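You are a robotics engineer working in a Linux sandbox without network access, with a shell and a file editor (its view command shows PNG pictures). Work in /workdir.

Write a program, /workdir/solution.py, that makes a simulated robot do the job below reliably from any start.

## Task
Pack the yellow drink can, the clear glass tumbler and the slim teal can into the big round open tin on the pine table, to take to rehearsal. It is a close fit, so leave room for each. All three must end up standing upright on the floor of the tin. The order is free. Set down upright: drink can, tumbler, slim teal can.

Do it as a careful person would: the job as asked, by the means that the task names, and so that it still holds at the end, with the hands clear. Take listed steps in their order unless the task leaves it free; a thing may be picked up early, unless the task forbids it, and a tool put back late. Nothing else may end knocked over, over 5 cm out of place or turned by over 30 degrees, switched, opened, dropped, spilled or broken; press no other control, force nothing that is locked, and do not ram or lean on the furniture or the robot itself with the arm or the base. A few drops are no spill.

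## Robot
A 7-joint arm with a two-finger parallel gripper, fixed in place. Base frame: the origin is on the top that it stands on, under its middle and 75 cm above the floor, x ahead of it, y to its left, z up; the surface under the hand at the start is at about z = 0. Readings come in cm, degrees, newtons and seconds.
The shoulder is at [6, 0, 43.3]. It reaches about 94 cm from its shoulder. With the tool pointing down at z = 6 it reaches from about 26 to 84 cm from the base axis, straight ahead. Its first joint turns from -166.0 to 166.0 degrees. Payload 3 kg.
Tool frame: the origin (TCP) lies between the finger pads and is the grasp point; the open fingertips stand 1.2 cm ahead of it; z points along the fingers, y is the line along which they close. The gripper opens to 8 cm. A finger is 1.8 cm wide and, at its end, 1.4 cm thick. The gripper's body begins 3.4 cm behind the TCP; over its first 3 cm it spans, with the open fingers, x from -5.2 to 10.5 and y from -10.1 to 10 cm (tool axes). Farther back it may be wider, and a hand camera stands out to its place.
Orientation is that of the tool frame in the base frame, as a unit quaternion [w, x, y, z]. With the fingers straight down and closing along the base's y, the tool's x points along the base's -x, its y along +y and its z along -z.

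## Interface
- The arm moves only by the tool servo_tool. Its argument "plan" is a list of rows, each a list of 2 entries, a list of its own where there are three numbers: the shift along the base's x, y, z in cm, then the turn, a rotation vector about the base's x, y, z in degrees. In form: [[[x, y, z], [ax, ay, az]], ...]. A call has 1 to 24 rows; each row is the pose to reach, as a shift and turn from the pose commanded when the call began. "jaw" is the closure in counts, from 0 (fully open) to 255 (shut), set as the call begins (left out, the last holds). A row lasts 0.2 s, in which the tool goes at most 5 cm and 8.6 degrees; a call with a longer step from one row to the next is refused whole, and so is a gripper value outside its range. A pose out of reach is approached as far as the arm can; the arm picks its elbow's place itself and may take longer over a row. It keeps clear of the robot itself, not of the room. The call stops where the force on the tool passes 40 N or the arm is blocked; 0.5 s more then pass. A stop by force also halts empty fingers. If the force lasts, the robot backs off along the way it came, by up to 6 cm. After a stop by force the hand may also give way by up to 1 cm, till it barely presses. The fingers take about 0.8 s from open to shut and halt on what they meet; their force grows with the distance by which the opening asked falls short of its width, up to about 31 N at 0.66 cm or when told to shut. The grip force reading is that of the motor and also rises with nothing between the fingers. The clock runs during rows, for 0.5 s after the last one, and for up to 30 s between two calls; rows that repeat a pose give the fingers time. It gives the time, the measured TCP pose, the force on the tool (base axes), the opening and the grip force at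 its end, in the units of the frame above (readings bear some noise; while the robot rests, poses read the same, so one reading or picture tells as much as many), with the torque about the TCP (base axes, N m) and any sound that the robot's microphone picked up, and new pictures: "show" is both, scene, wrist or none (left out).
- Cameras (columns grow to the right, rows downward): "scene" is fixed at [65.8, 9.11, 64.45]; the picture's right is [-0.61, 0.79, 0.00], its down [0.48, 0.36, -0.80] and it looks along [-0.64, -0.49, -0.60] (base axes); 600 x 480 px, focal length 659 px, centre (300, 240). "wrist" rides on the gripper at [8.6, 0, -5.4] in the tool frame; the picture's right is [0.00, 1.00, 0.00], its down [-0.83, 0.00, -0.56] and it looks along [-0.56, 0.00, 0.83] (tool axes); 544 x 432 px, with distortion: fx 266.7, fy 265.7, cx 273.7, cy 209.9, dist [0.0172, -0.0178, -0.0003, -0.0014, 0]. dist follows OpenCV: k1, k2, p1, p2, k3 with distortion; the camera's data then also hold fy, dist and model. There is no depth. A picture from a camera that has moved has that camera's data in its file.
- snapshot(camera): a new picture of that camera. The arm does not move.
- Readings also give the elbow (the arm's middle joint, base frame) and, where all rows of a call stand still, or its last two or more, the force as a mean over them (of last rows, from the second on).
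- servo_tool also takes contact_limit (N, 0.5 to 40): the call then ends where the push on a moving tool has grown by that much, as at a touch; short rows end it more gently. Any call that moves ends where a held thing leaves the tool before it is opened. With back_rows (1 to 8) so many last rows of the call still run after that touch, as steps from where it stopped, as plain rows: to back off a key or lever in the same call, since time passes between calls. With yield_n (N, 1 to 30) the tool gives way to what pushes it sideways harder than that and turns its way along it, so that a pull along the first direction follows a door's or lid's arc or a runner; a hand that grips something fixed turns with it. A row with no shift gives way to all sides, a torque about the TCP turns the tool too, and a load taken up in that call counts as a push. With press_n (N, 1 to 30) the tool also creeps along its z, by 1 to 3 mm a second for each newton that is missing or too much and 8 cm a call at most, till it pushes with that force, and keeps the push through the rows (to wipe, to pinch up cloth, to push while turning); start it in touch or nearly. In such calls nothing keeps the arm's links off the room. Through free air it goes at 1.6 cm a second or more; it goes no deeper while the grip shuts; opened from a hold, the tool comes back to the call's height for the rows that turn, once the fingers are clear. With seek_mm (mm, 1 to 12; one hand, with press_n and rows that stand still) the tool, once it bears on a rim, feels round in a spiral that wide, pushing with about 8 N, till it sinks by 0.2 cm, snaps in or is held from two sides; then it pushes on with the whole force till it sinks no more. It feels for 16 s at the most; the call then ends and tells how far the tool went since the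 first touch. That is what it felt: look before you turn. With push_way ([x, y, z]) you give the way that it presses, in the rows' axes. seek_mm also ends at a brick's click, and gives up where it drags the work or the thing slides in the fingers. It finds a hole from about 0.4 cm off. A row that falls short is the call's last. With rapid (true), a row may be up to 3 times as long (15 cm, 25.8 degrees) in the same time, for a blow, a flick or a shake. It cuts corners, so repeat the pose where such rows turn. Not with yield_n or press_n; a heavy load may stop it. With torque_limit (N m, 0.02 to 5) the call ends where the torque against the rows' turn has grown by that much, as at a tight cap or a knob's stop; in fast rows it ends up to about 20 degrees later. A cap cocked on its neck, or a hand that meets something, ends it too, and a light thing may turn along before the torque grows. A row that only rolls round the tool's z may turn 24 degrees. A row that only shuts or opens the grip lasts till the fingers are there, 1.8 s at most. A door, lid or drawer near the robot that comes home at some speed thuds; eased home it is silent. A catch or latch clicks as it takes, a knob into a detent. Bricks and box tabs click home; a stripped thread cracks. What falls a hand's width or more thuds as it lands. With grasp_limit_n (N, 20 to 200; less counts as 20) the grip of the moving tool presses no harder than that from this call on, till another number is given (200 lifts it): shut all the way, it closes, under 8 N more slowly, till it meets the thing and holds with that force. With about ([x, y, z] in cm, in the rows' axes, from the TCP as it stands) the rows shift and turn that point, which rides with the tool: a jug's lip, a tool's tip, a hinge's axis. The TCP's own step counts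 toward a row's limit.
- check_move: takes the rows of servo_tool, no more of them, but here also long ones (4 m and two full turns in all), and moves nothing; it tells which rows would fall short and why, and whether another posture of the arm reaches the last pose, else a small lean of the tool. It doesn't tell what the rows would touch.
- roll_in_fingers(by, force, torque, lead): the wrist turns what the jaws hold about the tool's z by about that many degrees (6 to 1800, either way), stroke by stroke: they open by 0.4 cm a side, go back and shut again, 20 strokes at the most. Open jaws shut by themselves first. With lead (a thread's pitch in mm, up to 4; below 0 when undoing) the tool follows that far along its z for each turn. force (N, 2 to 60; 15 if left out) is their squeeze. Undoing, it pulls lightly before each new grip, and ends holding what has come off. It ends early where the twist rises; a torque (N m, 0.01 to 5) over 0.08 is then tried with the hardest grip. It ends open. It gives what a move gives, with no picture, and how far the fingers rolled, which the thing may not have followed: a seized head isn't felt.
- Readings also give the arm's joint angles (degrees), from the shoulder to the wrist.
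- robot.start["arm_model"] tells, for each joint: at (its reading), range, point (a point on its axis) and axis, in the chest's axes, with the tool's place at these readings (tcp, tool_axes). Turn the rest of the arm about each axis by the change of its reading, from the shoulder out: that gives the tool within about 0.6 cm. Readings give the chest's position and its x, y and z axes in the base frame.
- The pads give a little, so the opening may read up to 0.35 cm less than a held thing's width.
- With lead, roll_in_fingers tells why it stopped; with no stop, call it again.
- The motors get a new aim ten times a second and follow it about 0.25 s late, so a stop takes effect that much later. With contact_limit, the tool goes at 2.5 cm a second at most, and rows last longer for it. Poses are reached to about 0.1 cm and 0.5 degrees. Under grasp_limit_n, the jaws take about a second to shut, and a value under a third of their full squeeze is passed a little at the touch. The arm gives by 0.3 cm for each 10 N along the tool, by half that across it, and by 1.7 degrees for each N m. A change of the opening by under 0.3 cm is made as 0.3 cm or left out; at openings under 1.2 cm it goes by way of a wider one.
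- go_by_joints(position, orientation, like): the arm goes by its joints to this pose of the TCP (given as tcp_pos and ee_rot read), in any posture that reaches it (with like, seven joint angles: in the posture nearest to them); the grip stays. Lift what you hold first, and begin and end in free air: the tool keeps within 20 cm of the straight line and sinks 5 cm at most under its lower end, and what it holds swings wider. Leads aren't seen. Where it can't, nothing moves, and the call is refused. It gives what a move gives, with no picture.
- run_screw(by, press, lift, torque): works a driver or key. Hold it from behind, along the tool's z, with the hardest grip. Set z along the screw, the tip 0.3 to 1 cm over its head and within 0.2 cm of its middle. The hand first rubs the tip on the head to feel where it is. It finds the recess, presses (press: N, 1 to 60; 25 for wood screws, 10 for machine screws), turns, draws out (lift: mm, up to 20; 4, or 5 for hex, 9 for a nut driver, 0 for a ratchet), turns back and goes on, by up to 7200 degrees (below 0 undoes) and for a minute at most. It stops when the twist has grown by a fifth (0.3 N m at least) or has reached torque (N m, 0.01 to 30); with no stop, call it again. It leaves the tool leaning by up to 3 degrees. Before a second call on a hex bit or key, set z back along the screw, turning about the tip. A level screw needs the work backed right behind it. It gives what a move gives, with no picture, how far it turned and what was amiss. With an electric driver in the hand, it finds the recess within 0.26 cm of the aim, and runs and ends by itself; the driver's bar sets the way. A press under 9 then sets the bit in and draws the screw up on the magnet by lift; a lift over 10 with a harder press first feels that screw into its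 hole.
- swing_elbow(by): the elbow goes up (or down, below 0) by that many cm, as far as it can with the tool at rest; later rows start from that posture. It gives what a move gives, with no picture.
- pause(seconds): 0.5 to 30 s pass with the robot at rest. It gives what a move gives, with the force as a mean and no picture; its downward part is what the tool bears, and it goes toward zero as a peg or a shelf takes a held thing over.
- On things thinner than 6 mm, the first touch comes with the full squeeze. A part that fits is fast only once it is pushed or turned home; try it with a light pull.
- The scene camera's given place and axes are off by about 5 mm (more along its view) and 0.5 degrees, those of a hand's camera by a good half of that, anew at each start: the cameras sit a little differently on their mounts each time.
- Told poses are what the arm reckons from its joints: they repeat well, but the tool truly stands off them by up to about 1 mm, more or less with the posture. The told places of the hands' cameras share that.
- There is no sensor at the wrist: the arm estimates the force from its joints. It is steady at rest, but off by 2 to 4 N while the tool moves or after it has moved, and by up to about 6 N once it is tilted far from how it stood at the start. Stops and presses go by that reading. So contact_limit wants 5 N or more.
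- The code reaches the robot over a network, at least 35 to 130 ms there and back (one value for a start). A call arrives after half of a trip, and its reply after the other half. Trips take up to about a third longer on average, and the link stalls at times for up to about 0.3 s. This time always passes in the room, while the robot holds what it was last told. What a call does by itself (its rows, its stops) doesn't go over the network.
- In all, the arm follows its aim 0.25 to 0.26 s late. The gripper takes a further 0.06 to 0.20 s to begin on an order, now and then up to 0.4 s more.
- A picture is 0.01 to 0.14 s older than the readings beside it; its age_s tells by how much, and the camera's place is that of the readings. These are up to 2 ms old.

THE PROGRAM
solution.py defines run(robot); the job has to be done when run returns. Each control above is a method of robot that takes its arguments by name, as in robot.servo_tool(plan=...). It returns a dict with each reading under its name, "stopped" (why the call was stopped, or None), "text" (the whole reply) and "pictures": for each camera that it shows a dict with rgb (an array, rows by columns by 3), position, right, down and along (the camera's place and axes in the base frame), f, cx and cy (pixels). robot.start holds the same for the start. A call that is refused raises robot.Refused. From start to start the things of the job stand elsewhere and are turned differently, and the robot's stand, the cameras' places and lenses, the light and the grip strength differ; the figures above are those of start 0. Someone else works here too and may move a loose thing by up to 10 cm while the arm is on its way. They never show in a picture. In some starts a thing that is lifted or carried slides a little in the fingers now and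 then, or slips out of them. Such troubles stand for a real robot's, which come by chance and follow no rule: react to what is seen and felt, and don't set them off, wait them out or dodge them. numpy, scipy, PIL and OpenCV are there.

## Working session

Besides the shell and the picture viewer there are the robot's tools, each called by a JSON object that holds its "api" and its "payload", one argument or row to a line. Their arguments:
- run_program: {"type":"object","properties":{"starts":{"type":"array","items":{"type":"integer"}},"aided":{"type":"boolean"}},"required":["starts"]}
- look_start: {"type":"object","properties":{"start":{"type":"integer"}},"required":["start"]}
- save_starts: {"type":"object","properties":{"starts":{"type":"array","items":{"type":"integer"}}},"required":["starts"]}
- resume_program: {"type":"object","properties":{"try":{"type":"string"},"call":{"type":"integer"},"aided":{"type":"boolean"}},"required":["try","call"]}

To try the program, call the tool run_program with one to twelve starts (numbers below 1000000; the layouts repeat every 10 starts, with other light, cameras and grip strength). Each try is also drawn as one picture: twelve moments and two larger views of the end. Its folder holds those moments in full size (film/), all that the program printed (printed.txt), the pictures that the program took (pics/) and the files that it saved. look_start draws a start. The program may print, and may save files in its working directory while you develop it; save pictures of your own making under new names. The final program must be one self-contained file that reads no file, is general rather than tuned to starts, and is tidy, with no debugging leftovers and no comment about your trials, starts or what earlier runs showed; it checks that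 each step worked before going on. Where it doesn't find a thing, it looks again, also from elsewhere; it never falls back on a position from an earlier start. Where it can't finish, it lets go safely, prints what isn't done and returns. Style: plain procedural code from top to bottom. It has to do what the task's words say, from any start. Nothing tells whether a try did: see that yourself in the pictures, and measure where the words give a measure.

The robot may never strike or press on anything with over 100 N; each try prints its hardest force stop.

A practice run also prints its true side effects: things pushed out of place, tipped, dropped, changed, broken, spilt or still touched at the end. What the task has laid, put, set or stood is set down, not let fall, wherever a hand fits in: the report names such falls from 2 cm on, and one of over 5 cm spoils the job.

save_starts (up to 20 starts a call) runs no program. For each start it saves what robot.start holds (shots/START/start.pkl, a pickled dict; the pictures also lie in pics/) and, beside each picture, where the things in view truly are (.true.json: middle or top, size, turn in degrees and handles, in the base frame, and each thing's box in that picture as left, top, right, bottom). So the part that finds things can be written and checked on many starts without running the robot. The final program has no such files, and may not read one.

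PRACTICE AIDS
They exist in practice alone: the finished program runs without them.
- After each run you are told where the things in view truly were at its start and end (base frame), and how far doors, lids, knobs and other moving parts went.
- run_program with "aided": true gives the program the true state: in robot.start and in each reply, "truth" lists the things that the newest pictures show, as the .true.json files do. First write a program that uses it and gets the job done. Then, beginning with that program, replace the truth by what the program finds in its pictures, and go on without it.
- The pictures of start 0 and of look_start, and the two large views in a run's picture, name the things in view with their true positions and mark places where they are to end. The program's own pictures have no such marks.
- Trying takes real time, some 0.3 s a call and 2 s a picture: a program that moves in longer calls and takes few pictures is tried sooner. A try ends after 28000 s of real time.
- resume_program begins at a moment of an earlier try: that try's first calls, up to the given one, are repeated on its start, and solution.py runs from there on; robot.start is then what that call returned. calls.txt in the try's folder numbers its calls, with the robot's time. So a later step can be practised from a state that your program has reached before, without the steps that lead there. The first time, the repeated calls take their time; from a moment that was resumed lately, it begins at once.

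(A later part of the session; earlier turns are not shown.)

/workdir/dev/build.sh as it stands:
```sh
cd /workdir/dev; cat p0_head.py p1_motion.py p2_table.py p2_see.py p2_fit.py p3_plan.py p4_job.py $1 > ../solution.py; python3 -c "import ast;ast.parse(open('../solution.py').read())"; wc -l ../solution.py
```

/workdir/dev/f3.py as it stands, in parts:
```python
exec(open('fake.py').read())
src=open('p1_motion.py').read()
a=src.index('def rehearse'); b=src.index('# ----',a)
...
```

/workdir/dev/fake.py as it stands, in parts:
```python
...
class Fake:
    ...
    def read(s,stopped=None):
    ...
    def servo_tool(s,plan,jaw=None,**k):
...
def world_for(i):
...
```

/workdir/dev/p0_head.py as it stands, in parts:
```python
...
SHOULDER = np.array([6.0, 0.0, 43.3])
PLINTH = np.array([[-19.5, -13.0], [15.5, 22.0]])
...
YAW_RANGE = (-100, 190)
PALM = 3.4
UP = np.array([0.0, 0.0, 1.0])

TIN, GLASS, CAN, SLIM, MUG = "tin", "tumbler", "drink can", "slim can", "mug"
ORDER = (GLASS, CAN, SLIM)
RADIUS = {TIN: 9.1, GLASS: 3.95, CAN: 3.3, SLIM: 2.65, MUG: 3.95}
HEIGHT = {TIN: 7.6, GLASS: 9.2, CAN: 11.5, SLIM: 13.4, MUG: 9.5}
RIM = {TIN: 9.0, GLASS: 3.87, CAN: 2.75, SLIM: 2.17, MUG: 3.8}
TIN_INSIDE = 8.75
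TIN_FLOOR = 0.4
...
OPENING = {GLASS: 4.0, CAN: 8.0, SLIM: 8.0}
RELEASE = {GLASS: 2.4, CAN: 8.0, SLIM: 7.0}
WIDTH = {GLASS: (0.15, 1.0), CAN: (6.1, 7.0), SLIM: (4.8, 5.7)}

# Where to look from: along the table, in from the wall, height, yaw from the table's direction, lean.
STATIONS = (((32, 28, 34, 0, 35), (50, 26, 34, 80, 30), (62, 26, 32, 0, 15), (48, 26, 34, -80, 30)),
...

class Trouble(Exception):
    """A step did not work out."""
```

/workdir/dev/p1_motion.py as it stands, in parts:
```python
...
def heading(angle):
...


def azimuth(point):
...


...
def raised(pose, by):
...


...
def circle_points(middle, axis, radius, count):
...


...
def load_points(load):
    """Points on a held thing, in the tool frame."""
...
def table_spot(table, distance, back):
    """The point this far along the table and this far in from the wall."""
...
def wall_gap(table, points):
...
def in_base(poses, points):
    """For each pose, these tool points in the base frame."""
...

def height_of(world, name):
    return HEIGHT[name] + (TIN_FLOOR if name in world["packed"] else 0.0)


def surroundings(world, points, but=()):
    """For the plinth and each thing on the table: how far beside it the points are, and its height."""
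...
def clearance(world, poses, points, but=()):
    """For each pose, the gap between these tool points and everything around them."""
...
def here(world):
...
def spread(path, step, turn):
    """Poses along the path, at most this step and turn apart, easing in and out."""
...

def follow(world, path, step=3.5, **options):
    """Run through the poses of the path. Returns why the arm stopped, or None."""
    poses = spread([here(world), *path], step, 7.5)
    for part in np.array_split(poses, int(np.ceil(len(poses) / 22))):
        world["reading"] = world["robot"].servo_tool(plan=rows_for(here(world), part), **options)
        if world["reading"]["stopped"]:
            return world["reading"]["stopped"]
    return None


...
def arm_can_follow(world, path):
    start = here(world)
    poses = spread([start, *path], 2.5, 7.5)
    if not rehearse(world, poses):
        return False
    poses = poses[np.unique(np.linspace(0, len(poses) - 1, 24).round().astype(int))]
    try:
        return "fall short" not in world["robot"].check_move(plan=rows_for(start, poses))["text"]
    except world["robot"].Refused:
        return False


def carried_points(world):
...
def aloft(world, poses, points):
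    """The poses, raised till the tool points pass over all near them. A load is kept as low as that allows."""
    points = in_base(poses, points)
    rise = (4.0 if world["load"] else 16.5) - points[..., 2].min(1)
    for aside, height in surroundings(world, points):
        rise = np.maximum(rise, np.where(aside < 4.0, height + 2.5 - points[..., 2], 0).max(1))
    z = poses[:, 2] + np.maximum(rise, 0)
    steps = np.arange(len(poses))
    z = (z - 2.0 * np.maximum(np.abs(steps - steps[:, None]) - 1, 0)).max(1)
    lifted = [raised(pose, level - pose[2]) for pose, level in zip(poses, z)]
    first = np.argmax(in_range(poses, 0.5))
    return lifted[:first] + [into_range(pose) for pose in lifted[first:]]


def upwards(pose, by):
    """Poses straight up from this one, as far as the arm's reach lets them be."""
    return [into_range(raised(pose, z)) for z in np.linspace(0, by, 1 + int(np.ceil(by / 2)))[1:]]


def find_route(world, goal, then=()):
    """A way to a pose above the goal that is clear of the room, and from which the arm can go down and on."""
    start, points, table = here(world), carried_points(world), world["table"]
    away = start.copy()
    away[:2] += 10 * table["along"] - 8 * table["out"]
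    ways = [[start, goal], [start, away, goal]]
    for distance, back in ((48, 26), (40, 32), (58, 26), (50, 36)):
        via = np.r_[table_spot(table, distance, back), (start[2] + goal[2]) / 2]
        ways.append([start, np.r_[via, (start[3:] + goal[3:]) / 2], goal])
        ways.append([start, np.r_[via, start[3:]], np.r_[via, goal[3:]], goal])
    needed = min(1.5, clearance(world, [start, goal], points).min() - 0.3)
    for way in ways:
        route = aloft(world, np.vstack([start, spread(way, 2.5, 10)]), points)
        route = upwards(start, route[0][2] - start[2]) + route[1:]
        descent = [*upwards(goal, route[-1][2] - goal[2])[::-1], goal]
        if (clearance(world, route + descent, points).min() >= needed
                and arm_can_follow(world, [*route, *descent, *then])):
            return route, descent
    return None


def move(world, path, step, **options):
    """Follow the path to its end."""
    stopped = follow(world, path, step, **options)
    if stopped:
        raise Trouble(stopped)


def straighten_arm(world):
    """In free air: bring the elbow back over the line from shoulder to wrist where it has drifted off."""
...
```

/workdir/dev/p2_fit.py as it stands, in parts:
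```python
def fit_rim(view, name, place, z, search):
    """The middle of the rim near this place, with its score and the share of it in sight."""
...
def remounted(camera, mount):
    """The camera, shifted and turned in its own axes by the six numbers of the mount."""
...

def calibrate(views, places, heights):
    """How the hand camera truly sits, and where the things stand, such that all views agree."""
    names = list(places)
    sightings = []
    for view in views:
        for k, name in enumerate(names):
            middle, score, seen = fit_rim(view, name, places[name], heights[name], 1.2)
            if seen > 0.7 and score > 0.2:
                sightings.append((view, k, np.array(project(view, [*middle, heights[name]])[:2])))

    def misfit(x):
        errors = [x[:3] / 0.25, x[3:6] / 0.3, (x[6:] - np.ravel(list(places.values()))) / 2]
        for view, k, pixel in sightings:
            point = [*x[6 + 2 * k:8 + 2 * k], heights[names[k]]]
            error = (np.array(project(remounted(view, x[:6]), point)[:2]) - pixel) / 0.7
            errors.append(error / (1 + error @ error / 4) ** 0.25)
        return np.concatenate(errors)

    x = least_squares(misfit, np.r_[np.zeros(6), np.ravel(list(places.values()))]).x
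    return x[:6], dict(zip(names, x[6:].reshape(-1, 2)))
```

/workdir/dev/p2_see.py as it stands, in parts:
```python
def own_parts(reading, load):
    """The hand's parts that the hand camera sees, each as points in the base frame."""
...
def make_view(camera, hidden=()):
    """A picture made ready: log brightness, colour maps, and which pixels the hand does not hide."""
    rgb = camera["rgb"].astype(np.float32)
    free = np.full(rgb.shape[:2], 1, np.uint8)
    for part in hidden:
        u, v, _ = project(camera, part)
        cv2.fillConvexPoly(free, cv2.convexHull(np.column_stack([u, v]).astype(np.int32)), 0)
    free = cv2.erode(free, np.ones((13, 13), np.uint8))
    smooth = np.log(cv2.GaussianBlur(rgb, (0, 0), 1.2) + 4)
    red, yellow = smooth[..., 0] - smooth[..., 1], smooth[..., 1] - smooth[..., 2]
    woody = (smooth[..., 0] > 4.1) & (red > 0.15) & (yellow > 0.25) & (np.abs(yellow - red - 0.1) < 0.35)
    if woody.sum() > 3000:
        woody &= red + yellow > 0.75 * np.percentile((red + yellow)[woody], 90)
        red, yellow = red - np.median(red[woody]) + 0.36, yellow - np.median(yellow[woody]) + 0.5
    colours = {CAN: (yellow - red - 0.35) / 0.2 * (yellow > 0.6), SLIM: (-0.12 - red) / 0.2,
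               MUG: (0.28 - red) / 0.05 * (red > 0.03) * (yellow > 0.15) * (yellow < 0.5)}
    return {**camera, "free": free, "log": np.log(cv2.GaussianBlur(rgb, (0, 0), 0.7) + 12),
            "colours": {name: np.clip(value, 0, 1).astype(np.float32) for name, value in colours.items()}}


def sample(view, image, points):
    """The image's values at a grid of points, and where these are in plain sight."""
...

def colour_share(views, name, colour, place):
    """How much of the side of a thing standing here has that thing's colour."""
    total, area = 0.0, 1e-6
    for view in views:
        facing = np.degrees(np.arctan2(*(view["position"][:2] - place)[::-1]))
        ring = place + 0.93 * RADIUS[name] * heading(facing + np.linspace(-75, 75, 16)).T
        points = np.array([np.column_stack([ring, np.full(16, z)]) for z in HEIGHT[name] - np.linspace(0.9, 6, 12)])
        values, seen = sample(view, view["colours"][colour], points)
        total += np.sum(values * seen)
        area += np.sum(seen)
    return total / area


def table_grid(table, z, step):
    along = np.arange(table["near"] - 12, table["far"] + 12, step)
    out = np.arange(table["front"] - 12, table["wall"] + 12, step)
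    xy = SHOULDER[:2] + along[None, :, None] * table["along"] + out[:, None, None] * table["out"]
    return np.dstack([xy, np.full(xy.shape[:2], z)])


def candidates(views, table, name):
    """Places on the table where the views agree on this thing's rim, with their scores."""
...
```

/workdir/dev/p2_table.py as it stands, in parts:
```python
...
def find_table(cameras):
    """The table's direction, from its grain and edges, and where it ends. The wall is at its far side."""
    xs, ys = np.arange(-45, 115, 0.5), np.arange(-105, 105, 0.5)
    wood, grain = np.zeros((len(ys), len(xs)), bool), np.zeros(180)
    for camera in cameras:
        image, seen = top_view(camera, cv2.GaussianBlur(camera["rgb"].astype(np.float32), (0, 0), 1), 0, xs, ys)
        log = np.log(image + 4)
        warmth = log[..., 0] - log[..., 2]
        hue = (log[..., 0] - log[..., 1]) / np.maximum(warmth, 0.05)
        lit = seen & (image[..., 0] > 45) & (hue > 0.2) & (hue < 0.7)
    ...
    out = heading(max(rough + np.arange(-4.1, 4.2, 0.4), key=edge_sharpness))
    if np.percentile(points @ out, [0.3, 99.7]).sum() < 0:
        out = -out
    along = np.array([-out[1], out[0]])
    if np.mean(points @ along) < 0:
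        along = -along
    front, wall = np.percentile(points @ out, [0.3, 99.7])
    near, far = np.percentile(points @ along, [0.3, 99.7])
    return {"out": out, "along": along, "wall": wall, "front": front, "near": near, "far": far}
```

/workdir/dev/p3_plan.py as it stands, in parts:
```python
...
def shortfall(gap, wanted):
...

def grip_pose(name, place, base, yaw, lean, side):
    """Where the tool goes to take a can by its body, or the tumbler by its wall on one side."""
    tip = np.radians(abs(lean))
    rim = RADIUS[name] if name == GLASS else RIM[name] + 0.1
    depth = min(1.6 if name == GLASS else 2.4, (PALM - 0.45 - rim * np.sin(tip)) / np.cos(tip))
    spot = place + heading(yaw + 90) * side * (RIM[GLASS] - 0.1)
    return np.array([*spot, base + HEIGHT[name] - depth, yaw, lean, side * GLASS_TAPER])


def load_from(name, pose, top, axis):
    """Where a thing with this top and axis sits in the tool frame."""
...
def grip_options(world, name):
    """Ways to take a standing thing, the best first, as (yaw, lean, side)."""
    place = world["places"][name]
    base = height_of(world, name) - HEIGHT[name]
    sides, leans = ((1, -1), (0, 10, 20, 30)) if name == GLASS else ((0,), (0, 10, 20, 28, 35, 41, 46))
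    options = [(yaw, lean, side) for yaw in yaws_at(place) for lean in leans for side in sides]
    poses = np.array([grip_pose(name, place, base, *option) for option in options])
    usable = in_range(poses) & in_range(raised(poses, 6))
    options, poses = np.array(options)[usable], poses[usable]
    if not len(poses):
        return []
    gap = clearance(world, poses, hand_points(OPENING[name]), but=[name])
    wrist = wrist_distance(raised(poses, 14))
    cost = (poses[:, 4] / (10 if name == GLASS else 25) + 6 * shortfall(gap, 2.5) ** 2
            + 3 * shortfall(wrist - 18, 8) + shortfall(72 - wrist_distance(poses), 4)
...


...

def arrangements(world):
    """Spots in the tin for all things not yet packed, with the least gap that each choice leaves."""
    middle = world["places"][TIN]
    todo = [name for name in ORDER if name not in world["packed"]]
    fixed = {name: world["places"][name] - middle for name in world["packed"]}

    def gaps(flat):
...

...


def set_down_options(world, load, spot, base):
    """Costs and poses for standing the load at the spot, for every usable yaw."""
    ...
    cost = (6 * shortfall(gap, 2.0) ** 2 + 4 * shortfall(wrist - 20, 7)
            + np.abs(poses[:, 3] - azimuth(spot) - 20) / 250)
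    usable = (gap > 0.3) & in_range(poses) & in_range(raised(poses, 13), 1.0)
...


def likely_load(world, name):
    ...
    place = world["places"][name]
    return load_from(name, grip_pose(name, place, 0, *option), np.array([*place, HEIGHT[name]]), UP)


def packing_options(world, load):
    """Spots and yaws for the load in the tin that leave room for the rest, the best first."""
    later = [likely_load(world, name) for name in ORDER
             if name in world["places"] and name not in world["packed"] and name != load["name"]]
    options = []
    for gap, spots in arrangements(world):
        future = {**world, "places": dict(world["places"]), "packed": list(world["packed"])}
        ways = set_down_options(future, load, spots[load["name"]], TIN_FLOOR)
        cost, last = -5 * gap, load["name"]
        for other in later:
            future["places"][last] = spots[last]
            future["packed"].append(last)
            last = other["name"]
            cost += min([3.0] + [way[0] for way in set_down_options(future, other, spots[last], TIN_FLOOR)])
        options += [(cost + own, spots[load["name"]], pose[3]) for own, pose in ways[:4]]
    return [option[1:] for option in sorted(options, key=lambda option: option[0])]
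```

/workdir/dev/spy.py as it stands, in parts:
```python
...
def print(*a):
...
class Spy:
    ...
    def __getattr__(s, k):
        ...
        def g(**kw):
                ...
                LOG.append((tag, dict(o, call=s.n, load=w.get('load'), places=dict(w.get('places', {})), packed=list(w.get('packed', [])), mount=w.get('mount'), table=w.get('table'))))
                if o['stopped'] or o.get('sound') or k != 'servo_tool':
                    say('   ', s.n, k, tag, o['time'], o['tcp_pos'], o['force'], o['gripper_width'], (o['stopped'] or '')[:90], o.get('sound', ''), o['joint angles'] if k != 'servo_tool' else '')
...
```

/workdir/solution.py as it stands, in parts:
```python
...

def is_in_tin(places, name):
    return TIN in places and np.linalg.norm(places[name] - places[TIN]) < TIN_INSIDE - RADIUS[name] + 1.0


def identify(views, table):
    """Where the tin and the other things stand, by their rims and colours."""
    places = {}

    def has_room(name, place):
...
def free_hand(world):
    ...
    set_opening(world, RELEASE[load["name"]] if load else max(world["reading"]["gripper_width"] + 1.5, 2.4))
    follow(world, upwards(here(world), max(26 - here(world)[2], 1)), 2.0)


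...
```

```bash
cd /workdir/dev && python3 - <<'E'
s=open('p0_head.py').read()
a=s.index('# Where to look from'); b=s.index('class Trouble')
s=s[:a]+'''# Where to look from: along the table, in from the wall, height, yaw towards the wall, lean.
STATIONS = (((32, 28, 34, 0, 35), (26, 20, 37, 30, 24), (46, 30, 35, 85, 28), (62, 38, 37, 85, 12),
             (62, 26, 37, 30, 12), (62, 26, 37, -30, 0), (58, 32, 37, -85, 36), (32, 32, 37, -85, 36)),
            ((38, 22, 29, -40, 35), (62, 38, 32, -60, 30), (66, 24, 28, 0, 15), (52, 36, 29, 60, 20),
             (34, 36, 34, 60, 15)))


'''+s[b:]
open('p0_head.py','w').write(s)

s=open('p1_motion.py').read()
s=s.replace('''def height_of(world, name):
    return HEIGHT[name] + (TIN_FLOOR if name in world["packed"] else 0.0)
''','''def is_in_tin(places, name):
    return (name != TIN and TIN in places and name in places
            and np.linalg.norm(places[name] - places[TIN]) < TIN_INSIDE - RADIUS[name] + 1.0)


def height_of(places, name):
    return HEIGHT[name] + (TIN_FLOOR if is_in_tin(places, name) else 0.0)
''').replace("height_of(world, name)",'height_of(world["places"], name)')
a=s.index('def find_route'); b=s.index('def move(')
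s=s[:a]+'''def ways_to(world, goal):
    """Corner poses of several ways to the goal. With a load, some turn the hand before they reach the tin."""
    start, table = here(world), world["table"]
    away = start.copy()
    away[:2] += 10 * table["along"] - 8 * table["out"]
    ways = [[start, goal], [start, away, goal]]
    for distance, back in ((48, 26), (40, 32), (58, 26), (50, 36)):
        via = np.r_[table_spot(table, distance, back), (start[2] + goal[2]) / 2]
        ways.append([start, np.r_[via, (start[3:] + goal[3:]) / 2], goal])
        ways.append([start, np.r_[via, start[3:]], np.r_[via, goal[3:]], goal])
    if world["load"] and TIN in world["places"]:
        offset = in_base(goal, world["load"]["top"][None])[0, 0, :2] - goal[:2]
        for angle in range(0, 360, 24):
            beside = world["places"][TIN] + (RADIUS[TIN] + RADIUS[world["load"]["name"]] + 6) * heading(angle)
            ways.append([start, np.r_[beside - offset, goal[2:]], goal])
    return ways


def hazard(world, route):
    """How bad this route is for a load that may slip: its length, its height, and what it passes over."""
    points = in_base(spread([here(world), *route], CARRY_STEP, TURN_STEP), load_points(world["load"]))
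    over = sum((aside.min(1) < 1.0).astype(float) for aside, _ in surroundings(world, points))
    return np.sum(over + 0.06 + 0.012 * points[..., 2].min(1))


def find_route(world, goal, then=()):
    """A route to above the goal and the descent from there: clear of the room, and fit for the arm also further on."""
    start, points = here(world), carried_points(world)

    def over_the_top(way):
        route = aloft(world, np.vstack([start, spread(way, 2.5, 10)]), points)
        return upwards(start, route[0][2] - start[2]) + route[1:]

    routes = map(over_the_top, ways_to(world, goal))
    if world["load"]:
        routes = sorted(routes, key=lambda route: hazard(world, route))
    needed = min(1.5, clearance(world, [start, goal], points).min() - 0.3)
    for route in routes:
        descent = [*upwards(goal, route[-1][2] - goal[2])[::-1], goal]
        if (clearance(world, route + descent, points).min() >= needed
                and arm_can_follow(world, [*route, *descent, *then])):
            return route, descent
    return None


'''+s[b:]
s=s.replace("step, 7.5)","step, TURN_STEP)").replace("2.5, 7.5)","2.5, TURN_STEP)").replace("def follow(world, path, step=3.5,","def follow(world, path, step,")
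open('p1_motion.py','w').write(s)
s=open('p0_head.py').read()
s=s.replace("PALM = 3.4\n","PALM = 3.4\nFREE_STEP, CARRY_STEP, TURN_STEP = 4.0, 2.5, 7.5\n")
open('p0_head.py','w').write(s)

s=open('p2_table.py').read()
s=s.replace('''    return {"out": out, "along": along, "wall": wall, "front": front, "near": near, "far": far}''',
'''    rows, columns = np.nonzero(ndimage.distance_transform_edt(wood)[::6, ::6] > 16)
    bare = np.column_stack([xs[6 * columns], ys[6 * rows]])
    return {"out": out, "along": along, "wall": wall, "front": front, "near": near, "far": far, "bare": bare}''')
s=s.replace("from its grain and edges, and where it ends. The wall is at its far side.","from its grain and edges, where it ends, and spots of bare wood on it.")
open('p2_table.py','w').write(s)

s=open('p2_see.py').read()
a=s.index('def colour_share'); b=s.index('def table_grid')
s=s[:a]+'''def colour_share(views, colour, points_for):
    """How much of what the views show at these points has the colour of that thing."""
    total, area = 0.0, 1e-6
    for view in views:
        values, seen = sample(view, view["colours"][colour], points_for(view))
        total += np.sum(values * seen)
        area += np.sum(seen)
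    return total / area


def side_colour(views, name, place, colour):
    """The share of a colour on the side of a can that stands here."""
    def side(view):
        facing = np.degrees(np.arctan2(*(view["position"][:2] - place)[::-1]))
        ring = place + 0.93 * RADIUS[name] * heading(facing + np.linspace(-75, 75, 16)).T
        return np.array([np.column_stack([ring, np.full(16, z)]) for z in HEIGHT[name] - np.linspace(0.9, 6, 12)])

    return colour_share(views, colour, side)


def creaminess(views, place):
    """The share of the mug's colour inside a rim at this place; through the tumbler the table shows."""
    mouth = np.array([circle_points(np.array([*place, HEIGHT[GLASS]]), UP, r, 24) for r in (0.8, 1.6, 2.3, 3.0)])
    return colour_share(views, MUG, lambda view: mouth)


'''+s[b:]
s=s.replace("SLIM: (-0.12 - red) / 0.2","SLIM: (-0.08 - red) / 0.15")
open('p2_see.py','w').write(s)
s=open('p2_fit.py').read()
s=s.replace("def calibrate(views, places, heights):","def calibrate(views, places):").replace("    names = list(places)\n","    names = list(places)\n    heights = {name: height_of(places, name) for name in names}\n")
open('p2_fit.py','w').write(s)

s=open('p3_plan.py').read()
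s=s.replace("height_of(world, name)",'height_of(world["places"], name)')
s=s.replace('''def arrangements(world):
    """Spots in the tin for all things not yet packed, with the least gap that each choice leaves."""
    middle = world["places"][TIN]
    todo = [name for name in ORDER if name not in world["packed"]]
    fixed = {name: world["places"][name] - middle for name in world["packed"]}
''','''def arrangements(places, todo):
    """Spots in the tin for these things, beside the others, with the least gap that each choice leaves."""
    middle = places[TIN]
    fixed = {name: places[name] - middle for name in ORDER if name not in todo}
''')
a=s.index('def packing_options')
s=s[:a]+'''def packing_options(world, load):
    """Spots and yaws for the load in the tin that leave room for the rest, the best first."""
    places = world["places"]
    todo = [name for name in ORDER if not is_in_tin(places, name)]
    later = [likely_load(world, name) for name in todo if name in places]
    options = []
    for gap, spots in arrangements(places, todo):
        future = {**world, "places": dict(places)}
        ways = set_down_options(future, load, spots[load["name"]], TIN_FLOOR)
        cost, last = -5 * gap, load["name"]
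        for other in later:
            future["places"][last] = spots[last]
            last = other["name"]
            cost += min([3.0] + [way[0] for way in set_down_options(future, other, spots[last], TIN_FLOOR)])
            cost += 0.03 * np.linalg.norm(places[last] - spots[last])
        options += [(cost + own, pose) for own, pose in ways[:4] if gap > 0.1]
    return [pose for _, pose in sorted(options, key=lambda option: option[0])]


def parking_options(world, load):
    """Poses that stand the load on bare table, near by and in easy reach, the best first."""
    spots = world["table"]["bare"]
    cost = (np.linalg.norm(spots - here(world)[:2], axis=1) / 25 + shortfall(wall_gap(world["table"], spots), 18) * 4
            + np.abs(np.linalg.norm(spots - SHOULDER[:2], axis=1) - 50) / 12)
    for name, place in world["places"].items():
        cost += 20 * shortfall(np.linalg.norm(spots - place, axis=1) - RADIUS[name], 11) ** 2
    options = [(cost[k] + own, pose) for k in np.argsort(cost)[:10]
               for own, pose in set_down_options(world, load, spots[k], 0.0)[:3]]
    return [pose for _, pose in sorted(options, key=lambda option: option[0])]


'''
s=s.replace("+ np.abs(poses[:, 3] - azimuth(spot) - 20) / 250)","+ np.abs(poses[:, 3] - azimuth(spot) - 20) / 250 + np.abs(poses[:, 3] - here(world)[3]) / 400)")
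open('p3_plan.py','w').write(s)
E
cat > p4_job.py <<'E'
# ---------------------------------------------------------------- finding the things

def look(world, show="wrist"):
    """The hand camera's view, once the arm is at rest."""
    reading = world["reading"] = world["robot"].servo_tool(plan=[[[0, 0, 0], [0, 0, 0]]], show=show)
    return make_view(reading["pictures"]["wrist"], own_parts(reading, world["load"]))


def identify(views, scene, table):
    """Where the tin and the other things stand, by their rims and colours."""
    places = {}

    def likely(name, least):
        for score, place in candidates([scene, *views], table, name):
            inside = is_in_tin({**places, name: place}, name)
            if score > least and all(np.linalg.norm(place - places[other]) > RADIUS[name] + RADIUS[other] - 1.0
                                     for other in places if not (inside and other == TIN)):
                yield place, inside

    for place, _ in likely(TIN, 0.35):
        places.setdefault(TIN, place)
    for name, other, least in ((CAN, SLIM, 0.1), (SLIM, CAN, 0.04)):
        for place, _ in likely(name, 0.24):
            if side_colour(views, name, place, name) > max(least, 0.7 * side_colour(views, name, place, other)):
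                places.setdefault(name, place)
    for place, inside in likely(GLASS, 0.28):
        places.setdefault(GLASS if inside or creaminess(views, place) < 0.6 else MUG, place)
    return places


def survey(world):
    """Look the table over, from more sides while something is missing, and note where everything is."""
    set_opening(world, 8)
    views, places = [], {}
    for stations in STATIONS:
        table = world["table"]
        direction = azimuth(SHOULDER[:2] + table["along"])
        side = np.sign(heading(direction + 90) @ table["out"])
        for distance, back, z, yaw, lean in stations:
            found = find_route(world, np.array([*table_spot(table, distance, back), z, direction + side * yaw, lean, 0]))
            if found:
                move(world, found[0] + found[1], FREE_STEP)
                if not views:
                    straighten_arm(world)
                views.append(look(world))
        if views:
            scene = make_view(world["robot"].snapshot(camera="scene")["pictures"]["scene"])
            world["table"] = find_table([scene, *views]) or table
            places = identify(views, scene, world["table"])
        if all(name in places for name in (TIN, *ORDER)):
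            break
    if not places:
        raise Trouble("nothing is seen on the table")
    world["mount"], world["places"] = calibrate(views, places)
    world["packed"] = [name for name in world["packed"] if is_in_tin(world["places"], name)]


def find_again(world, view, name, search):
    """Where the thing stands in this view, within this distance of where it was; None if it isn't there."""
    places = world["places"]
    place, score, seen = fit_rim(remounted(view, world["mount"]), name, places[name], height_of(places, name), search)
    if score < 0.3 or seen < 0.4:
        return None
    return (place + places[name]) / 2 if np.linalg.norm(place - places[name]) < 0.5 else place


# ---------------------------------------------------------------- the steps

def holds(world, name):
    return WIDTH[name][0] < world["reading"]["gripper_width"] < WIDTH[name][1]


def pick_up(world, name):
    """Go above the thing, make sure of its place, and close the fingers on it."""
    set_opening(world, OPENING[name])
    places = world["places"]
    top = height_of(places, name)
    for option in grip_options(world, name)[:25]:
        grip = grip_pose(name, places[name], top, *option)
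        found = find_route(world, raised(grip, 6), [grip, *upwards(grip, 12)])
        if found:
            break
    else:
        raise Trouble(f"no way to take the {name}")
    move(world, found[0] + found[1], FREE_STEP)
    place = find_again(world, look(world), name, 2.0)
    if place is None:
        raise Trouble(f"the {name} is no longer where it was")
    grip = grip_pose(name, place, top, *option)
    move(world, [raised(grip, 5), grip], 1.5, contact_limit=8)
    set_opening(world, 0)
    world["packed"] = [other for other in world["packed"] if other != name]
    if not holds(world, name):
        raise Trouble(f"the fingers missed the {name}")
    world["load"] = load_from(name, here(world), np.array([*place, top]), UP)
    del places[name]


def carry(world, poses):
    """Carry the load to above the first of these poses that the arm can take, and return that pose."""
    name = world["load"]["name"]
    for pose in poses[:20]:
        found = find_route(world, pose)
        if found:
            stopped = follow(world, found[0], CARRY_STEP)
            if stopped or not holds(world, name):
                raise Trouble(stopped if holds(world, name) else f"the {name} slipped out")
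            return pose
    raise Trouble(f"no way to set the {name} down")


def set_down(world, pose):
    """Lower the load till it stands, let go of it and draw the hand up."""
    load = world["load"]
    name = load["name"]
    move(world, [np.r_[pose[:2], here(world)[2], pose[3:]]], 1.0)
    follow(world, [raised(pose, 2.0)], 2.0, contact_limit=8)
    for _ in range(6):
        before = here(world)[2]
        if not holds(world, name):
            raise Trouble(f"the {name} slipped out")
        stopped = follow(world, [np.r_[pose[:2], max(before - 3.0, pose[2] - 0.9), pose[3:]]], 0.25, contact_limit=5)
        if stopped and before - here(world)[2] < 0.15:
            break
    if not stopped or "blocked" in stopped or here(world)[2] - pose[2] > 2.6:
        raise Trouble(f"the {name} does not come to stand")
    set_opening(world, RELEASE[name])
    world["load"] = None
    world["places"][name] = in_base(here(world), load["top"][None])[0, 0, :2]
    move(world, upwards(here(world), 14), 2.5)


def pack(world, name):
    """Take the thing and stand it in the tin."""
    places = world["places"]
    pick_up(world, name)
    for _ in range(3):
        pose = carry(world, packing_options(world, world["load"]))
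        view = look(world)
        middle = find_again(world, view, TIN, 12)
        if middle is None:
            raise Trouble("the tin is no longer where it was")
        shift = middle - places[TIN]
        for other in [TIN] + [other for other in ORDER if is_in_tin(places, other)]:
            places[other] = places[other] + shift
        if np.linalg.norm(shift) < 1.0:
            break
    else:
        raise Trouble("the tin does not stay put")
    set_down(world, pose + np.r_[shift, 0, 0, 0, 0])
    world["packed"].append(name)
    view = look(world)
    for other in (TIN, *world["packed"]):
        place = find_again(world, view, other, 1.2)
        if place is not None:
            places[other] = place
        elif other == name:
            raise Trouble(f"the {name} is not seen where it was set down")


def next_thing(world):
    """What to take next: a thing that is not packed, or a packed one that leaves the others no room."""
    places = world["places"]
    waiting = [name for name in ORDER if name in places and name not in world["packed"]]
    if TIN not in places or not waiting:
        return None
    name = min(waiting, key=lambda name: (not is_in_tin(places, name), world["setbacks"][name] // 2))

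    def room(moved):
        todo = [other for other in ORDER if other in (name, moved) or not is_in_tin(places, other)]
        return max(gap for gap, _ in arrangements(places, todo))

    return name if room(name) > 0.2 or not world["packed"] else max(world["packed"], key=room)


def free_hand(world):
    """After a mishap: stand what is still held on the table, and draw the open hand up."""
    load = world["load"]
    if load and holds(world, load["name"]):
        set_down(world, carry(world, parking_options(world, load)))
    else:
        world["load"] = None
        set_opening(world, max(world["reading"]["gripper_width"] + 1.5, 2.4))
        follow(world, upwards(here(world), 26 - here(world)[2]), 2.0)


def run(robot):
    world = {"robot": robot, "reading": robot.start, "model": robot.start["arm_model"], "places": {},
             "packed": [], "load": None, "setbacks": dict.fromkeys(ORDER, 0)}
    world["table"] = find_table(robot.start["pictures"].values())
    troubled = False
    for _ in range(12):
        name = None
        try:
            if troubled:
                free_hand(world)
            troubled = False
            survey(world)
            if not next_thing(world):
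                break
            for _ in ORDER:
                name = next_thing(world)
                if name:
                    pack(world, name)
        except Trouble as trouble:
            print(f"Trying again: {trouble}")
            troubled = True
            if name:
                world["setbacks"][name] += 1
    for name in ORDER:
        if name not in world["packed"]:
            print(f"Not done: the {name} does not stand in the tin.")
E
python3 - <<'E'
s=open('/workdir/dev/p3_plan.py').read()
s=s.replace("def grip_pose(name, place, base, yaw, lean, side):","def grip_pose(name, place, top, yaw, lean, side):").replace("base + HEIGHT[name] - depth","top - depth")
s=s.replace('''    base = height_of(world["places"], name) - HEIGHT[name]
''','''    top = height_of(world["places"], name)
''').replace("grip_pose(name, place, base, *option)","grip_pose(name, place, top, *option)").replace("grip_pose(name, place, 0, *option)","grip_pose(name, place, HEIGHT[name], *option)")
s=s.replace("(RIM[GLASS] - 0.1)","(RIM[GLASS] - 0.15)")
open('/workdir/dev/p3_plan.py','w').write(s)
s=open('/workdir/dev/spy.py').read()
s=s.replace("if o['stopped'] or o.get('sound') or k != 'servo_tool':","if k == 'snapshot': return o\n                if o['stopped'] or o.get('sound') or k != 'servo_tool':")
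open('/workdir/dev/spy.py','w').write(s)
E
cat > f4.py <<'E'
"""planner test on the saved and on random layouts"""
exec(open('fake.py').read())
def stations(w,S):
    miss=[]; table=w['table']; direction=azimuth(SHOULDER[:2]+table['along']); side=np.sign(heading(direction+90)@table['out'])
    for k,(distance,back,z,yaw,lean) in enumerate(S):
        f=find_route(w,np.array([*table_spot(table,distance,back),z,direction+side*yaw,lean,0]))
        if f: move(w,f[0]+f[1],4.)
        else: miss.append(k)
        if f and len(miss)==k: straighten_arm(w)
    return miss
def look(w,show=None): return None
def find_again(w,view,name,search): return w['places'][name]
def holds(w,name): return True
_so=set_opening
def set_opening(w,o):
    w['robot'].hold={GLASS:.4,CAN:6.5,SLIM:5.25}[CUR[0]] if o==0 else None
    return _so(w,o)
def set_down(w,pose):
    load=w['load']; move(w,[np.r_[pose[:2],here(w)[2],pose[3:]],pose],2); set_opening(w,RELEASE[load['name']]); w['load']=None
    w['places'][load['name']]=in_base(here(w),load['top'][None])[0,0,:2]
    INFO.append('%s y%.0f l%.0f'%(load['name'][:2],pose[3]-azimuth(pose),pose[4])); move(w,upwards(here(w),14),2.5)
_fr=find_route
def find_route(w,goal,then=()):
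    r=_fr(w,goal,then)
    if w['load']: INFO.append('h%.1f'%hazard(w,r[0]) if r else 'x')
    return r
def random_layout(w,rng):
    tb=w['table']; P={MUG:table_spot(tb,93,rng.choice([9,45]))}
    for n in (TIN,GLASS,CAN,SLIM):
        while True:
            p=table_spot(tb,rng.uniform(8,88),rng.uniform(RADIUS[n]+1.5,54-RADIUS[n]-1.5)); r=np.linalg.norm(p-SHOULDER[:2])
            pl=np.linalg.norm(np.maximum(np.maximum(PLINTH[0]-p,p-PLINTH[1]),0))
            if (32<r<68 if n==TIN else 17<r<(86 if n==SLIM else 82)) and pl>RADIUS[n]+.3 and all(np.linalg.norm(p-P[o])>RADIUS[o]+RADIUS[n]+2 for o in P): P[n]=p; break
    return P
CUR=[None]
import io,contextlib
def trial(i,seed=None):
    global INFO
    INFO=[]; w,P=world_for(i); w['setbacks']=dict.fromkeys(ORDER,0); tb=w['table']
    tb['bare']=np.array([table_spot(tb,d,b) for d in range(25,90,3) for b in range(9,46,3)])
    if seed is not None: P=random_layout(w,np.random.default_rng(seed))
    if not all(n in P for n in (TIN,*ORDER)): return None
    t=time.time()
    with contextlib.redirect_stdout(io.StringIO()):
        m=stations(w,STATIONS[0]+(STATIONS[1] if seed is None else ())); w['places']=dict(P); tr=[]
        for _ in range(8):
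            name=next_thing(w)
            if not name: break
            CUR[0]=name
            try: pack(w,name)
            except Trouble as e:
                tr.append(str(e)); w['setbacks'][name]+=1
                try: free_hand(w)
                except Trouble as e: tr.append('FREE '+str(e)); break
                stations(w,STATIONS[0])
    return len(w['packed']),m,tr,' '.join(INFO),'%.1fs'%(time.time()-t),{n:(round(float(np.linalg.norm(p-SHOULDER[:2]))),round(float(wall_gap(tb,p)))) for n,p in P.items() if n!=MUG}
if __name__=='__main__':
  if len(sys.argv)<2:
    for i in range(20):
        r=trial(i); print(i,r and r[:5])
  else:
    for seed in range(int(sys.argv[1]),int(sys.argv[2])):
        r=trial(seed%60,seed)
        if r[0]<3 or r[1] or r[2]: print(seed,r)
E
python3 f4.py
```

```text
0 (3, [], [], 'h8.0 tu y-45 l-0 h15.0 dr y80 l41 h7.0 sl y-10 l-0', '1.6s')
1 (3, [], [], 'h7.8 tu y15 l-0 h8.8 dr y-55 l-0 h7.9 sl y20 l28', '1.6s')
2 (3, [], [], 'h9.3 tu y-68 l-0 h9.9 dr y5 l-0 h7.3 sl y80 l20', '1.7s')
3 (3, [], [], 'h8.8 tu y-69 l-0 h18.5 dr y170 l46 x h7.0 sl y-70 l-0', '2.3s')
4 (3, [], [], 'h13.6 tu y17 l0 h9.3 dr y-10 l-0 h6.7 sl y65 l-0', '1.7s')
5 (3, [], [], 'h8.4 tu y135 l-0 x h11.1 dr y-100 l-0 h9.5 sl y20 l28', '2.3s')
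6 (3, [], [], 'h7.8 tu y16 l-0 h8.3 dr y110 l-0 h8.0 sl y5 l35', '1.7s')
7 (3, [], [], 'h7.6 tu y16 l-0 h8.3 dr y5 l-0 h6.9 sl y80 l-0', '1.7s')
8 (3, [], [], 'h8.2 tu y15 l-0 h12.4 dr y95 l-0 h6.1 sl y5 l-0', '2.0s')
9 (3, [], [], 'h7.6 tu y15 l-0 h17.0 dr y95 l46 h6.6 sl y20 l-0', '1.7s')
10 (3, [], [], 'h8.1 tu y-45 l-0 h15.0 dr y80 l41 h7.0 sl y-10 l-0', '1.8s')
11 (3, [], [], 'h7.8 tu y15 l-0 h8.7 dr y-55 l-0 h7.9 sl y20 l28', '1.7s')
12 None
13 (3, [], [], 'h10.0 tu y-69 l-0 x h10.6 dr y155 l46 h6.3 sl y110 l-0', '2.2s')
14 (3, [], [], 'h13.6 tu y17 l0 h9.5 dr y-10 l-0 h6.7 sl y65 l-0', '1.6s')
15 (3, [], [], 'h8.4 tu y135 l-0 x h10.0 dr y-100 l-0 h21.7 sl y20 l28', '2.5s')
16 (3, [], [], 'h7.8 tu y16 l-0 h8.3 dr y110 l-0 h7.9 sl y5 l35', '1.6s')
17 (3, [], [], 'h7.9 tu y16 l-0 h8.3 dr y5 l-0 h6.9 sl y80 l-0', '1.7s')
18 (3, [], [], 'h8.2 tu y15 l-0 h8.7 dr y95 l-0 h6.1 sl y5 l-0', '1.8s')
19 (3, [], [], 'h7.6 tu y15 l-0 h17.0 dr y95 l46 h6.6 sl y20 l-0', '1.7s')
```

```bash
cd /workdir/dev && python3 - <<'E'
s=open('p1_motion.py').read()
s=s.replace('''    for aside, height in surroundings(world, points):
        rise = np.maximum(rise, np.where(aside < 4.0, height + 2.5 - points[..., 2], 0).max(1))
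''','''    gone = np.linalg.norm(poses[:, :2] - poses[0, :2], axis=1)[:, None]
    for aside, height in surroundings(world, points):
        short = height + 2.5 - points[..., 2]
        near = np.minimum(4.0, np.where(short[0] > 0, aside[0], 9).min() - 0.2 + 0.4 * gone)
        rise = np.maximum(rise, np.where(aside <= np.maximum(near, 0), short, 0).max(1))
''')
open('p1_motion.py','w').write(s)
s=open('p3_plan.py').read()
s=s.replace("    return [pose for _, pose in sorted(options, key=lambda option: option[0])]","    return sorted(options, key=lambda option: option[0])")
s=s.replace("Spots and yaws for the load in the tin that leave room for the rest, the best first.","Costs and poses that stand the load in the tin and leave room for the rest, the best first.").replace("Poses that stand the load on bare","Costs and poses that stand the load on bare")
open('p3_plan.py','w').write(s)
s=open('p4_job.py').read()
a=s.index('def carry'); b=s.index('def set_down')
s=s[:a]+'''def carry(world, options):
    """Carry the load to above the best of these poses that the arm can take, and return that pose."""
    name, choices = world["load"]["name"], []
    for cost, pose in options[:30]:
        found = find_route(world, pose)
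        if found:
            choices.append((cost + 0.1 * hazard(world, found[0]), pose, found[0]))
        if len(choices) == 5:
            break
    if not choices:
        raise Trouble(f"no way to set the {name} down")
    _, pose, route = min(choices, key=lambda choice: choice[0])
    stopped = follow(world, route, CARRY_STEP)
    if stopped or not holds(world, name):
        raise Trouble(stopped if holds(world, name) else f"the {name} slipped out")
    return pose


'''+s[b:]
open('p4_job.py','w').write(s)
s=open('f4.py').read()
a=s.index('_fr=find_route'); b=s.index('def random_layout')
s=s[:a]+'''_fo=follow
def follow(w,path,step,**k):
    if w['load'] and len(path)>3: INFO.append('h%.1f'%hazard(w,path))
    return _fo(w,path,step,**k)
'''+s[b:]
open('f4.py','w').write(s)
E
python3 f4.py; (python3 f4.py 0 40 > /tmp/r1.txt & python3 f4.py 40 80 > /tmp/r2.txt; wait); cat /tmp/r1.txt /tmp/r2.txt | cut -c1-420
```

```text
0 (3, [], [], 'h7.8 tu y-31 l-0 h10.0 dr y80 l41 h7.0 sl y-10 l-0', '3.2s')
1 (3, [], [], 'h7.8 tu y15 l-0 h8.8 dr y-55 l-0 h7.9 sl y20 l28', '3.3s')
2 (3, [], [], 'h9.3 tu y-68 l-0 h9.9 dr y5 l-0 h7.3 sl y80 l20', '3.1s')
3 (3, [], [], 'h8.7 tu y-69 l-0 h9.7 dr y155 l46 h6.3 sl y110 l-0', '3.4s')
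4 (3, [], [], 'h9.0 tu y16 l0 h9.5 dr y5 l-0 h7.4 sl y-70 l-0', '5.5s')
5 (3, [], [], 'h8.4 tu y135 l-0 h11.1 dr y-100 l-0 h9.5 sl y20 l28', '4.2s')
6 (3, [], [], 'h7.8 tu y16 l-0 h8.3 dr y110 l-0 h8.0 sl y5 l35', '2.8s')
7 (3, [], [], 'h7.6 tu y16 l-0 h8.3 dr y5 l-0 h6.9 sl y80 l-0', '2.9s')
8 (3, [], [], 'h7.7 tu y15 l-0 h8.7 dr y95 l-0 h6.1 sl y5 l-0', '3.6s')
9 (3, [], [], 'h7.6 tu y15 l-0 h12.4 dr y95 l46 h6.6 sl y20 l-0', '2.9s')
10 (3, [], [], 'h7.8 tu y-31 l-0 h9.9 dr y80 l41 h7.0 sl y-10 l-0', '3.4s')
11 (3, [], [], 'h7.8 tu y15 l-0 h8.7 dr y-55 l-0 h7.9 sl y20 l28', '3.1s')
12 None
13 (3, [], [], 'h9.9 tu y-69 l-0 h9.7 dr y155 l46 h6.3 sl y110 l-0', '4.3s')
14 (3, [], [], 'h9.0 tu y16 l0 h8.2 dr y65 l-0 h6.4 sl y-25 l-0', '3.0s')
15 (3, [], [], 'h8.4 tu y135 l-0 h10.0 dr y-100 l-0 h21.7 sl y20 l28', '4.9s')
16 (3, [], [], 'h7.8 tu y16 l-0 h8.3 dr y110 l-0 h7.9 sl y5 l35', '2.8s')
17 (3, [], [], 'h7.4 tu y32 l-0 h8.3 dr y5 l-0 h6.9 sl y80 l-0', '3.1s')
18 (3, [], [], 'h7.6 tu y15 l-0 h8.7 dr y95 l-0 h6.1 sl y5 l-0', '3.5s')
19 (3, [], [], 'h7.6 tu y15 l-0 h12.4 dr y95 l46 h6.6 sl y20 l-0', '2.9s')Traceback (most recent call last):
  File "/workdir/dev/f4.py", line 49, in trial
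    try: pack(w,name)
         ~~~~^^^^^^^^
  File "p4_job", line 141, in pack
  File "p4_job", line 84, in pick_up
Trouble: no way to take the slim can

During handling of the above exception, another exception occurred:

Traceback (most recent call last):
  File "/workdir/dev/f4.py", line 62, in <module>
    r=trial(seed%60,seed)
  File "/workdir/dev/f4.py", line 52, in trial
    try: free_hand(w)
         ~~~~~~~~~^^^
  File "p4_job", line 189, in free_hand
  File "p1_motion", line 261, in upwards
ValueError: Number of samples, -4, must be non-negative.
Traceback (most recent call last):
  File "/workdir/dev/f4.py", line 49, in trial
    try: pack(w,name)
         ~~~~^^^^^^^^
  File "p4_job", line 141, in pack
  File "p4_job", line 84, in pick_up
Trouble: no way to take the tumbler

During handling of the above exception, another exception occurred:

Traceback (most recent call last):
  File "/workdir/dev/f4.py", line 62, in <module>
    r=trial(seed%60,seed)
  File "/workdir/dev/f4.py", line 52, in trial
    try: free_hand(w)
         ~~~~~~~~~^^^
  File "p4_job", line 189, in free_hand
  File "p1_motion", line 261, in upwards
ValueError: Number of samples, -4, must be non-negative.
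```

```bash
cd /workdir/dev && python3 - <<'E'
s=open('p1_motion.py').read()
s=s.replace("np.linspace(0, by, 1 + int(np.ceil(by / 2)))[1:]]","np.linspace(0, by, 1 + max(int(np.ceil(by / 2)), 0))[1:]]")
open('p1_motion.py','w').write(s)
s=open('p4_job.py').read()
s=s.replace("upwards(here(world), 26 - here(world)[2])","upwards(here(world), max(26 - here(world)[2], 1))")
open('p4_job.py','w').write(s)
E
(OMP_NUM_THREADS=1 python3 f4.py 0 40 > /tmp/r1.txt & OMP_NUM_THREADS=1 python3 f4.py 40 80 > /tmp/r2.txt; wait); cat /tmp/r1.txt /tmp/r2.txt | python3 -c "
import sys,re
for l in sys.stdin: print(l.replace('no way to ','').replace(' the ',' ')[:400].strip())"
```

```text
6 (2, [], ['take slim can', 'take slim can', 'take slim can', 'take slim can', 'take slim can', 'take slim can'], 'h7.5 tu y-16 l-0 h7.6 dr y65 l-0', '3.9s', {'tin': (37, 23), 'tumbler': (41, 48), 'drink can': (59, 35), 'slim can': (33, 7)})
9 (2, [], ['take slim can', 'take slim can', 'take slim can', 'take slim can', 'take slim can', 'take slim can'], 'h7.9 tu y-31 l-0 h11.2 dr y-55 l20', '4.1s', {'tin': (33, 30), 'tumbler': (70, 36), 'drink can': (81, 43), 'slim can': (39, 4)})
23 (2, [], ['take tumbler', 'take tumbler', 'take tumbler', 'take tumbler', 'take tumbler', 'take tumbler'], 'h6.9 dr y170 l20 h7.7 sl y110 l28', '3.7s', {'tin': (64, 15), 'tumbler': (18, 34), 'drink can': (80, 14), 'slim can': (25, 37)})
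25 (2, [], ['set slim can down', 'set slim can down', 'set slim can down', 'set slim can down', 'set slim can down', 'set slim can down'], 'h7.9 tu y15 l-0 h8.0 dr y65 l28 h2.5 sl y20 l28 h0.4 sl y20 l-0 h0.4 sl y20 l-0 h0.4 sl y20 l-0 h0.4 sl y20 l-0 h0.4 sl y20 l-0', '7.6s', {'tin': (46, 11), 'tumbler': (76, 11), 'drink can': (26, 39), 'slim can': (83, 20)})
27 (2, [], ['take drink can', 'take drink can', 'take drink can', 'take drink can', 'take drink can', 'take drink can'], 'h8.3 tu y54 l-0 h7.7 sl y20 l28', '3.6s', {'tin': (38, 15), 'tumbler': (36, 46), 'drink can': (76, 5), 'slim can': (84, 23)})
29 (2, [], ['take slim can', 'take slim can', 'take slim can', 'take slim can', 'take slim can', 'take slim can'], 'h8.2 tu y16 l-0 h9.2 dr y95 l35', '3.7s', {'tin': (50, 28), 'tumbler': (42, 11), 'drink can': (21, 22), 'slim can': (53, 5)})
31 (2, [], ['take tumbler', 'take tumbler', 'take tumbler', 'take tumbler', 'take tumbler', 'take tumbler'], 'h8.0 dr y50 l20 h6.8 sl y-55 l20', '3.5s', {'tin': (46, 33), 'tumbler': (27, 8), 'drink can': (27, 48), 'slim can': (26, 24)})
35 (1, [], ['take drink can', 'take drink can', 'take slim can', 'take slim can', 'take drink can', 'take drink can', 'take slim can'], 'h8.0 tu y31 l-0', '3.4s', {'tin': (45, 41), 'tumbler': (81, 40), 'drink can': (49, 5), 'slim can': (34, 5)})
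49 (1, [], ['take tumbler', 'take tumbler', 'take slim can', 'take slim can', 'take tumbler', 'take tumbler', 'take slim can'], 'h7.3 dr y20 l-0', '3.2s', {'tin': (58, 23), 'tumbler': (17, 44), 'drink can': (66, 46), 'slim can': (64, 5)})
56 (2, [], ['take slim can', 'take slim can', 'take slim can', 'take slim can', 'take slim can', 'take slim can'], 'h14.1 tu y8 l20 h9.4 dr y65 l-0', '4.0s', {'tin': (66, 28), 'tumbler': (27, 32), 'drink can': (37, 31), 'slim can': (41, 6)})
61 (2, [], ['take drink can', 'take drink can', 'take drink can', 'take drink can', 'take drink can', 'take drink can'], 'h7.0 tu y2 l-0 h7.0 sl y80 l20', '3.4s', {'tin': (65, 25), 'tumbler': (51, 9), 'drink can': (80, 6), 'slim can': (81, 27)})
69 (2, [], ['take drink can', 'take drink can', 'take drink can', 'take drink can', 'take drink can', 'take drink can'], 'h7.6 tu y24 l-0 h5.8 sl y20 l-0', '3.4s', {'tin': (50, 39), 'tumbler': (69, 26), 'drink can': (56, 5), 'slim can': (65, 48)})
75 (1, [], ['take tumbler', 'take tumbler', 'take drink can', 'take drink can', 'take tumbler', 'take tumbler', 'take drink can'], 'h5.5 sl y20 l-0', '3.1s', {'tin': (63, 41), 'tumbler': (18, 23), 'drink can': (81, 6), 'slim can': (77, 22)})
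76 (2, [], ['take slim can', 'take slim can', 'take slim can', 'take slim can', 'take slim can', 'take slim can'], 'h7.7 tu y-31 l-0 h14.2 dr y80 l46', '3.4s', {'tin': (33, 29), 'tumbler': (41, 14), 'drink can': (18, 19), 'slim can': (28, 6)})
```

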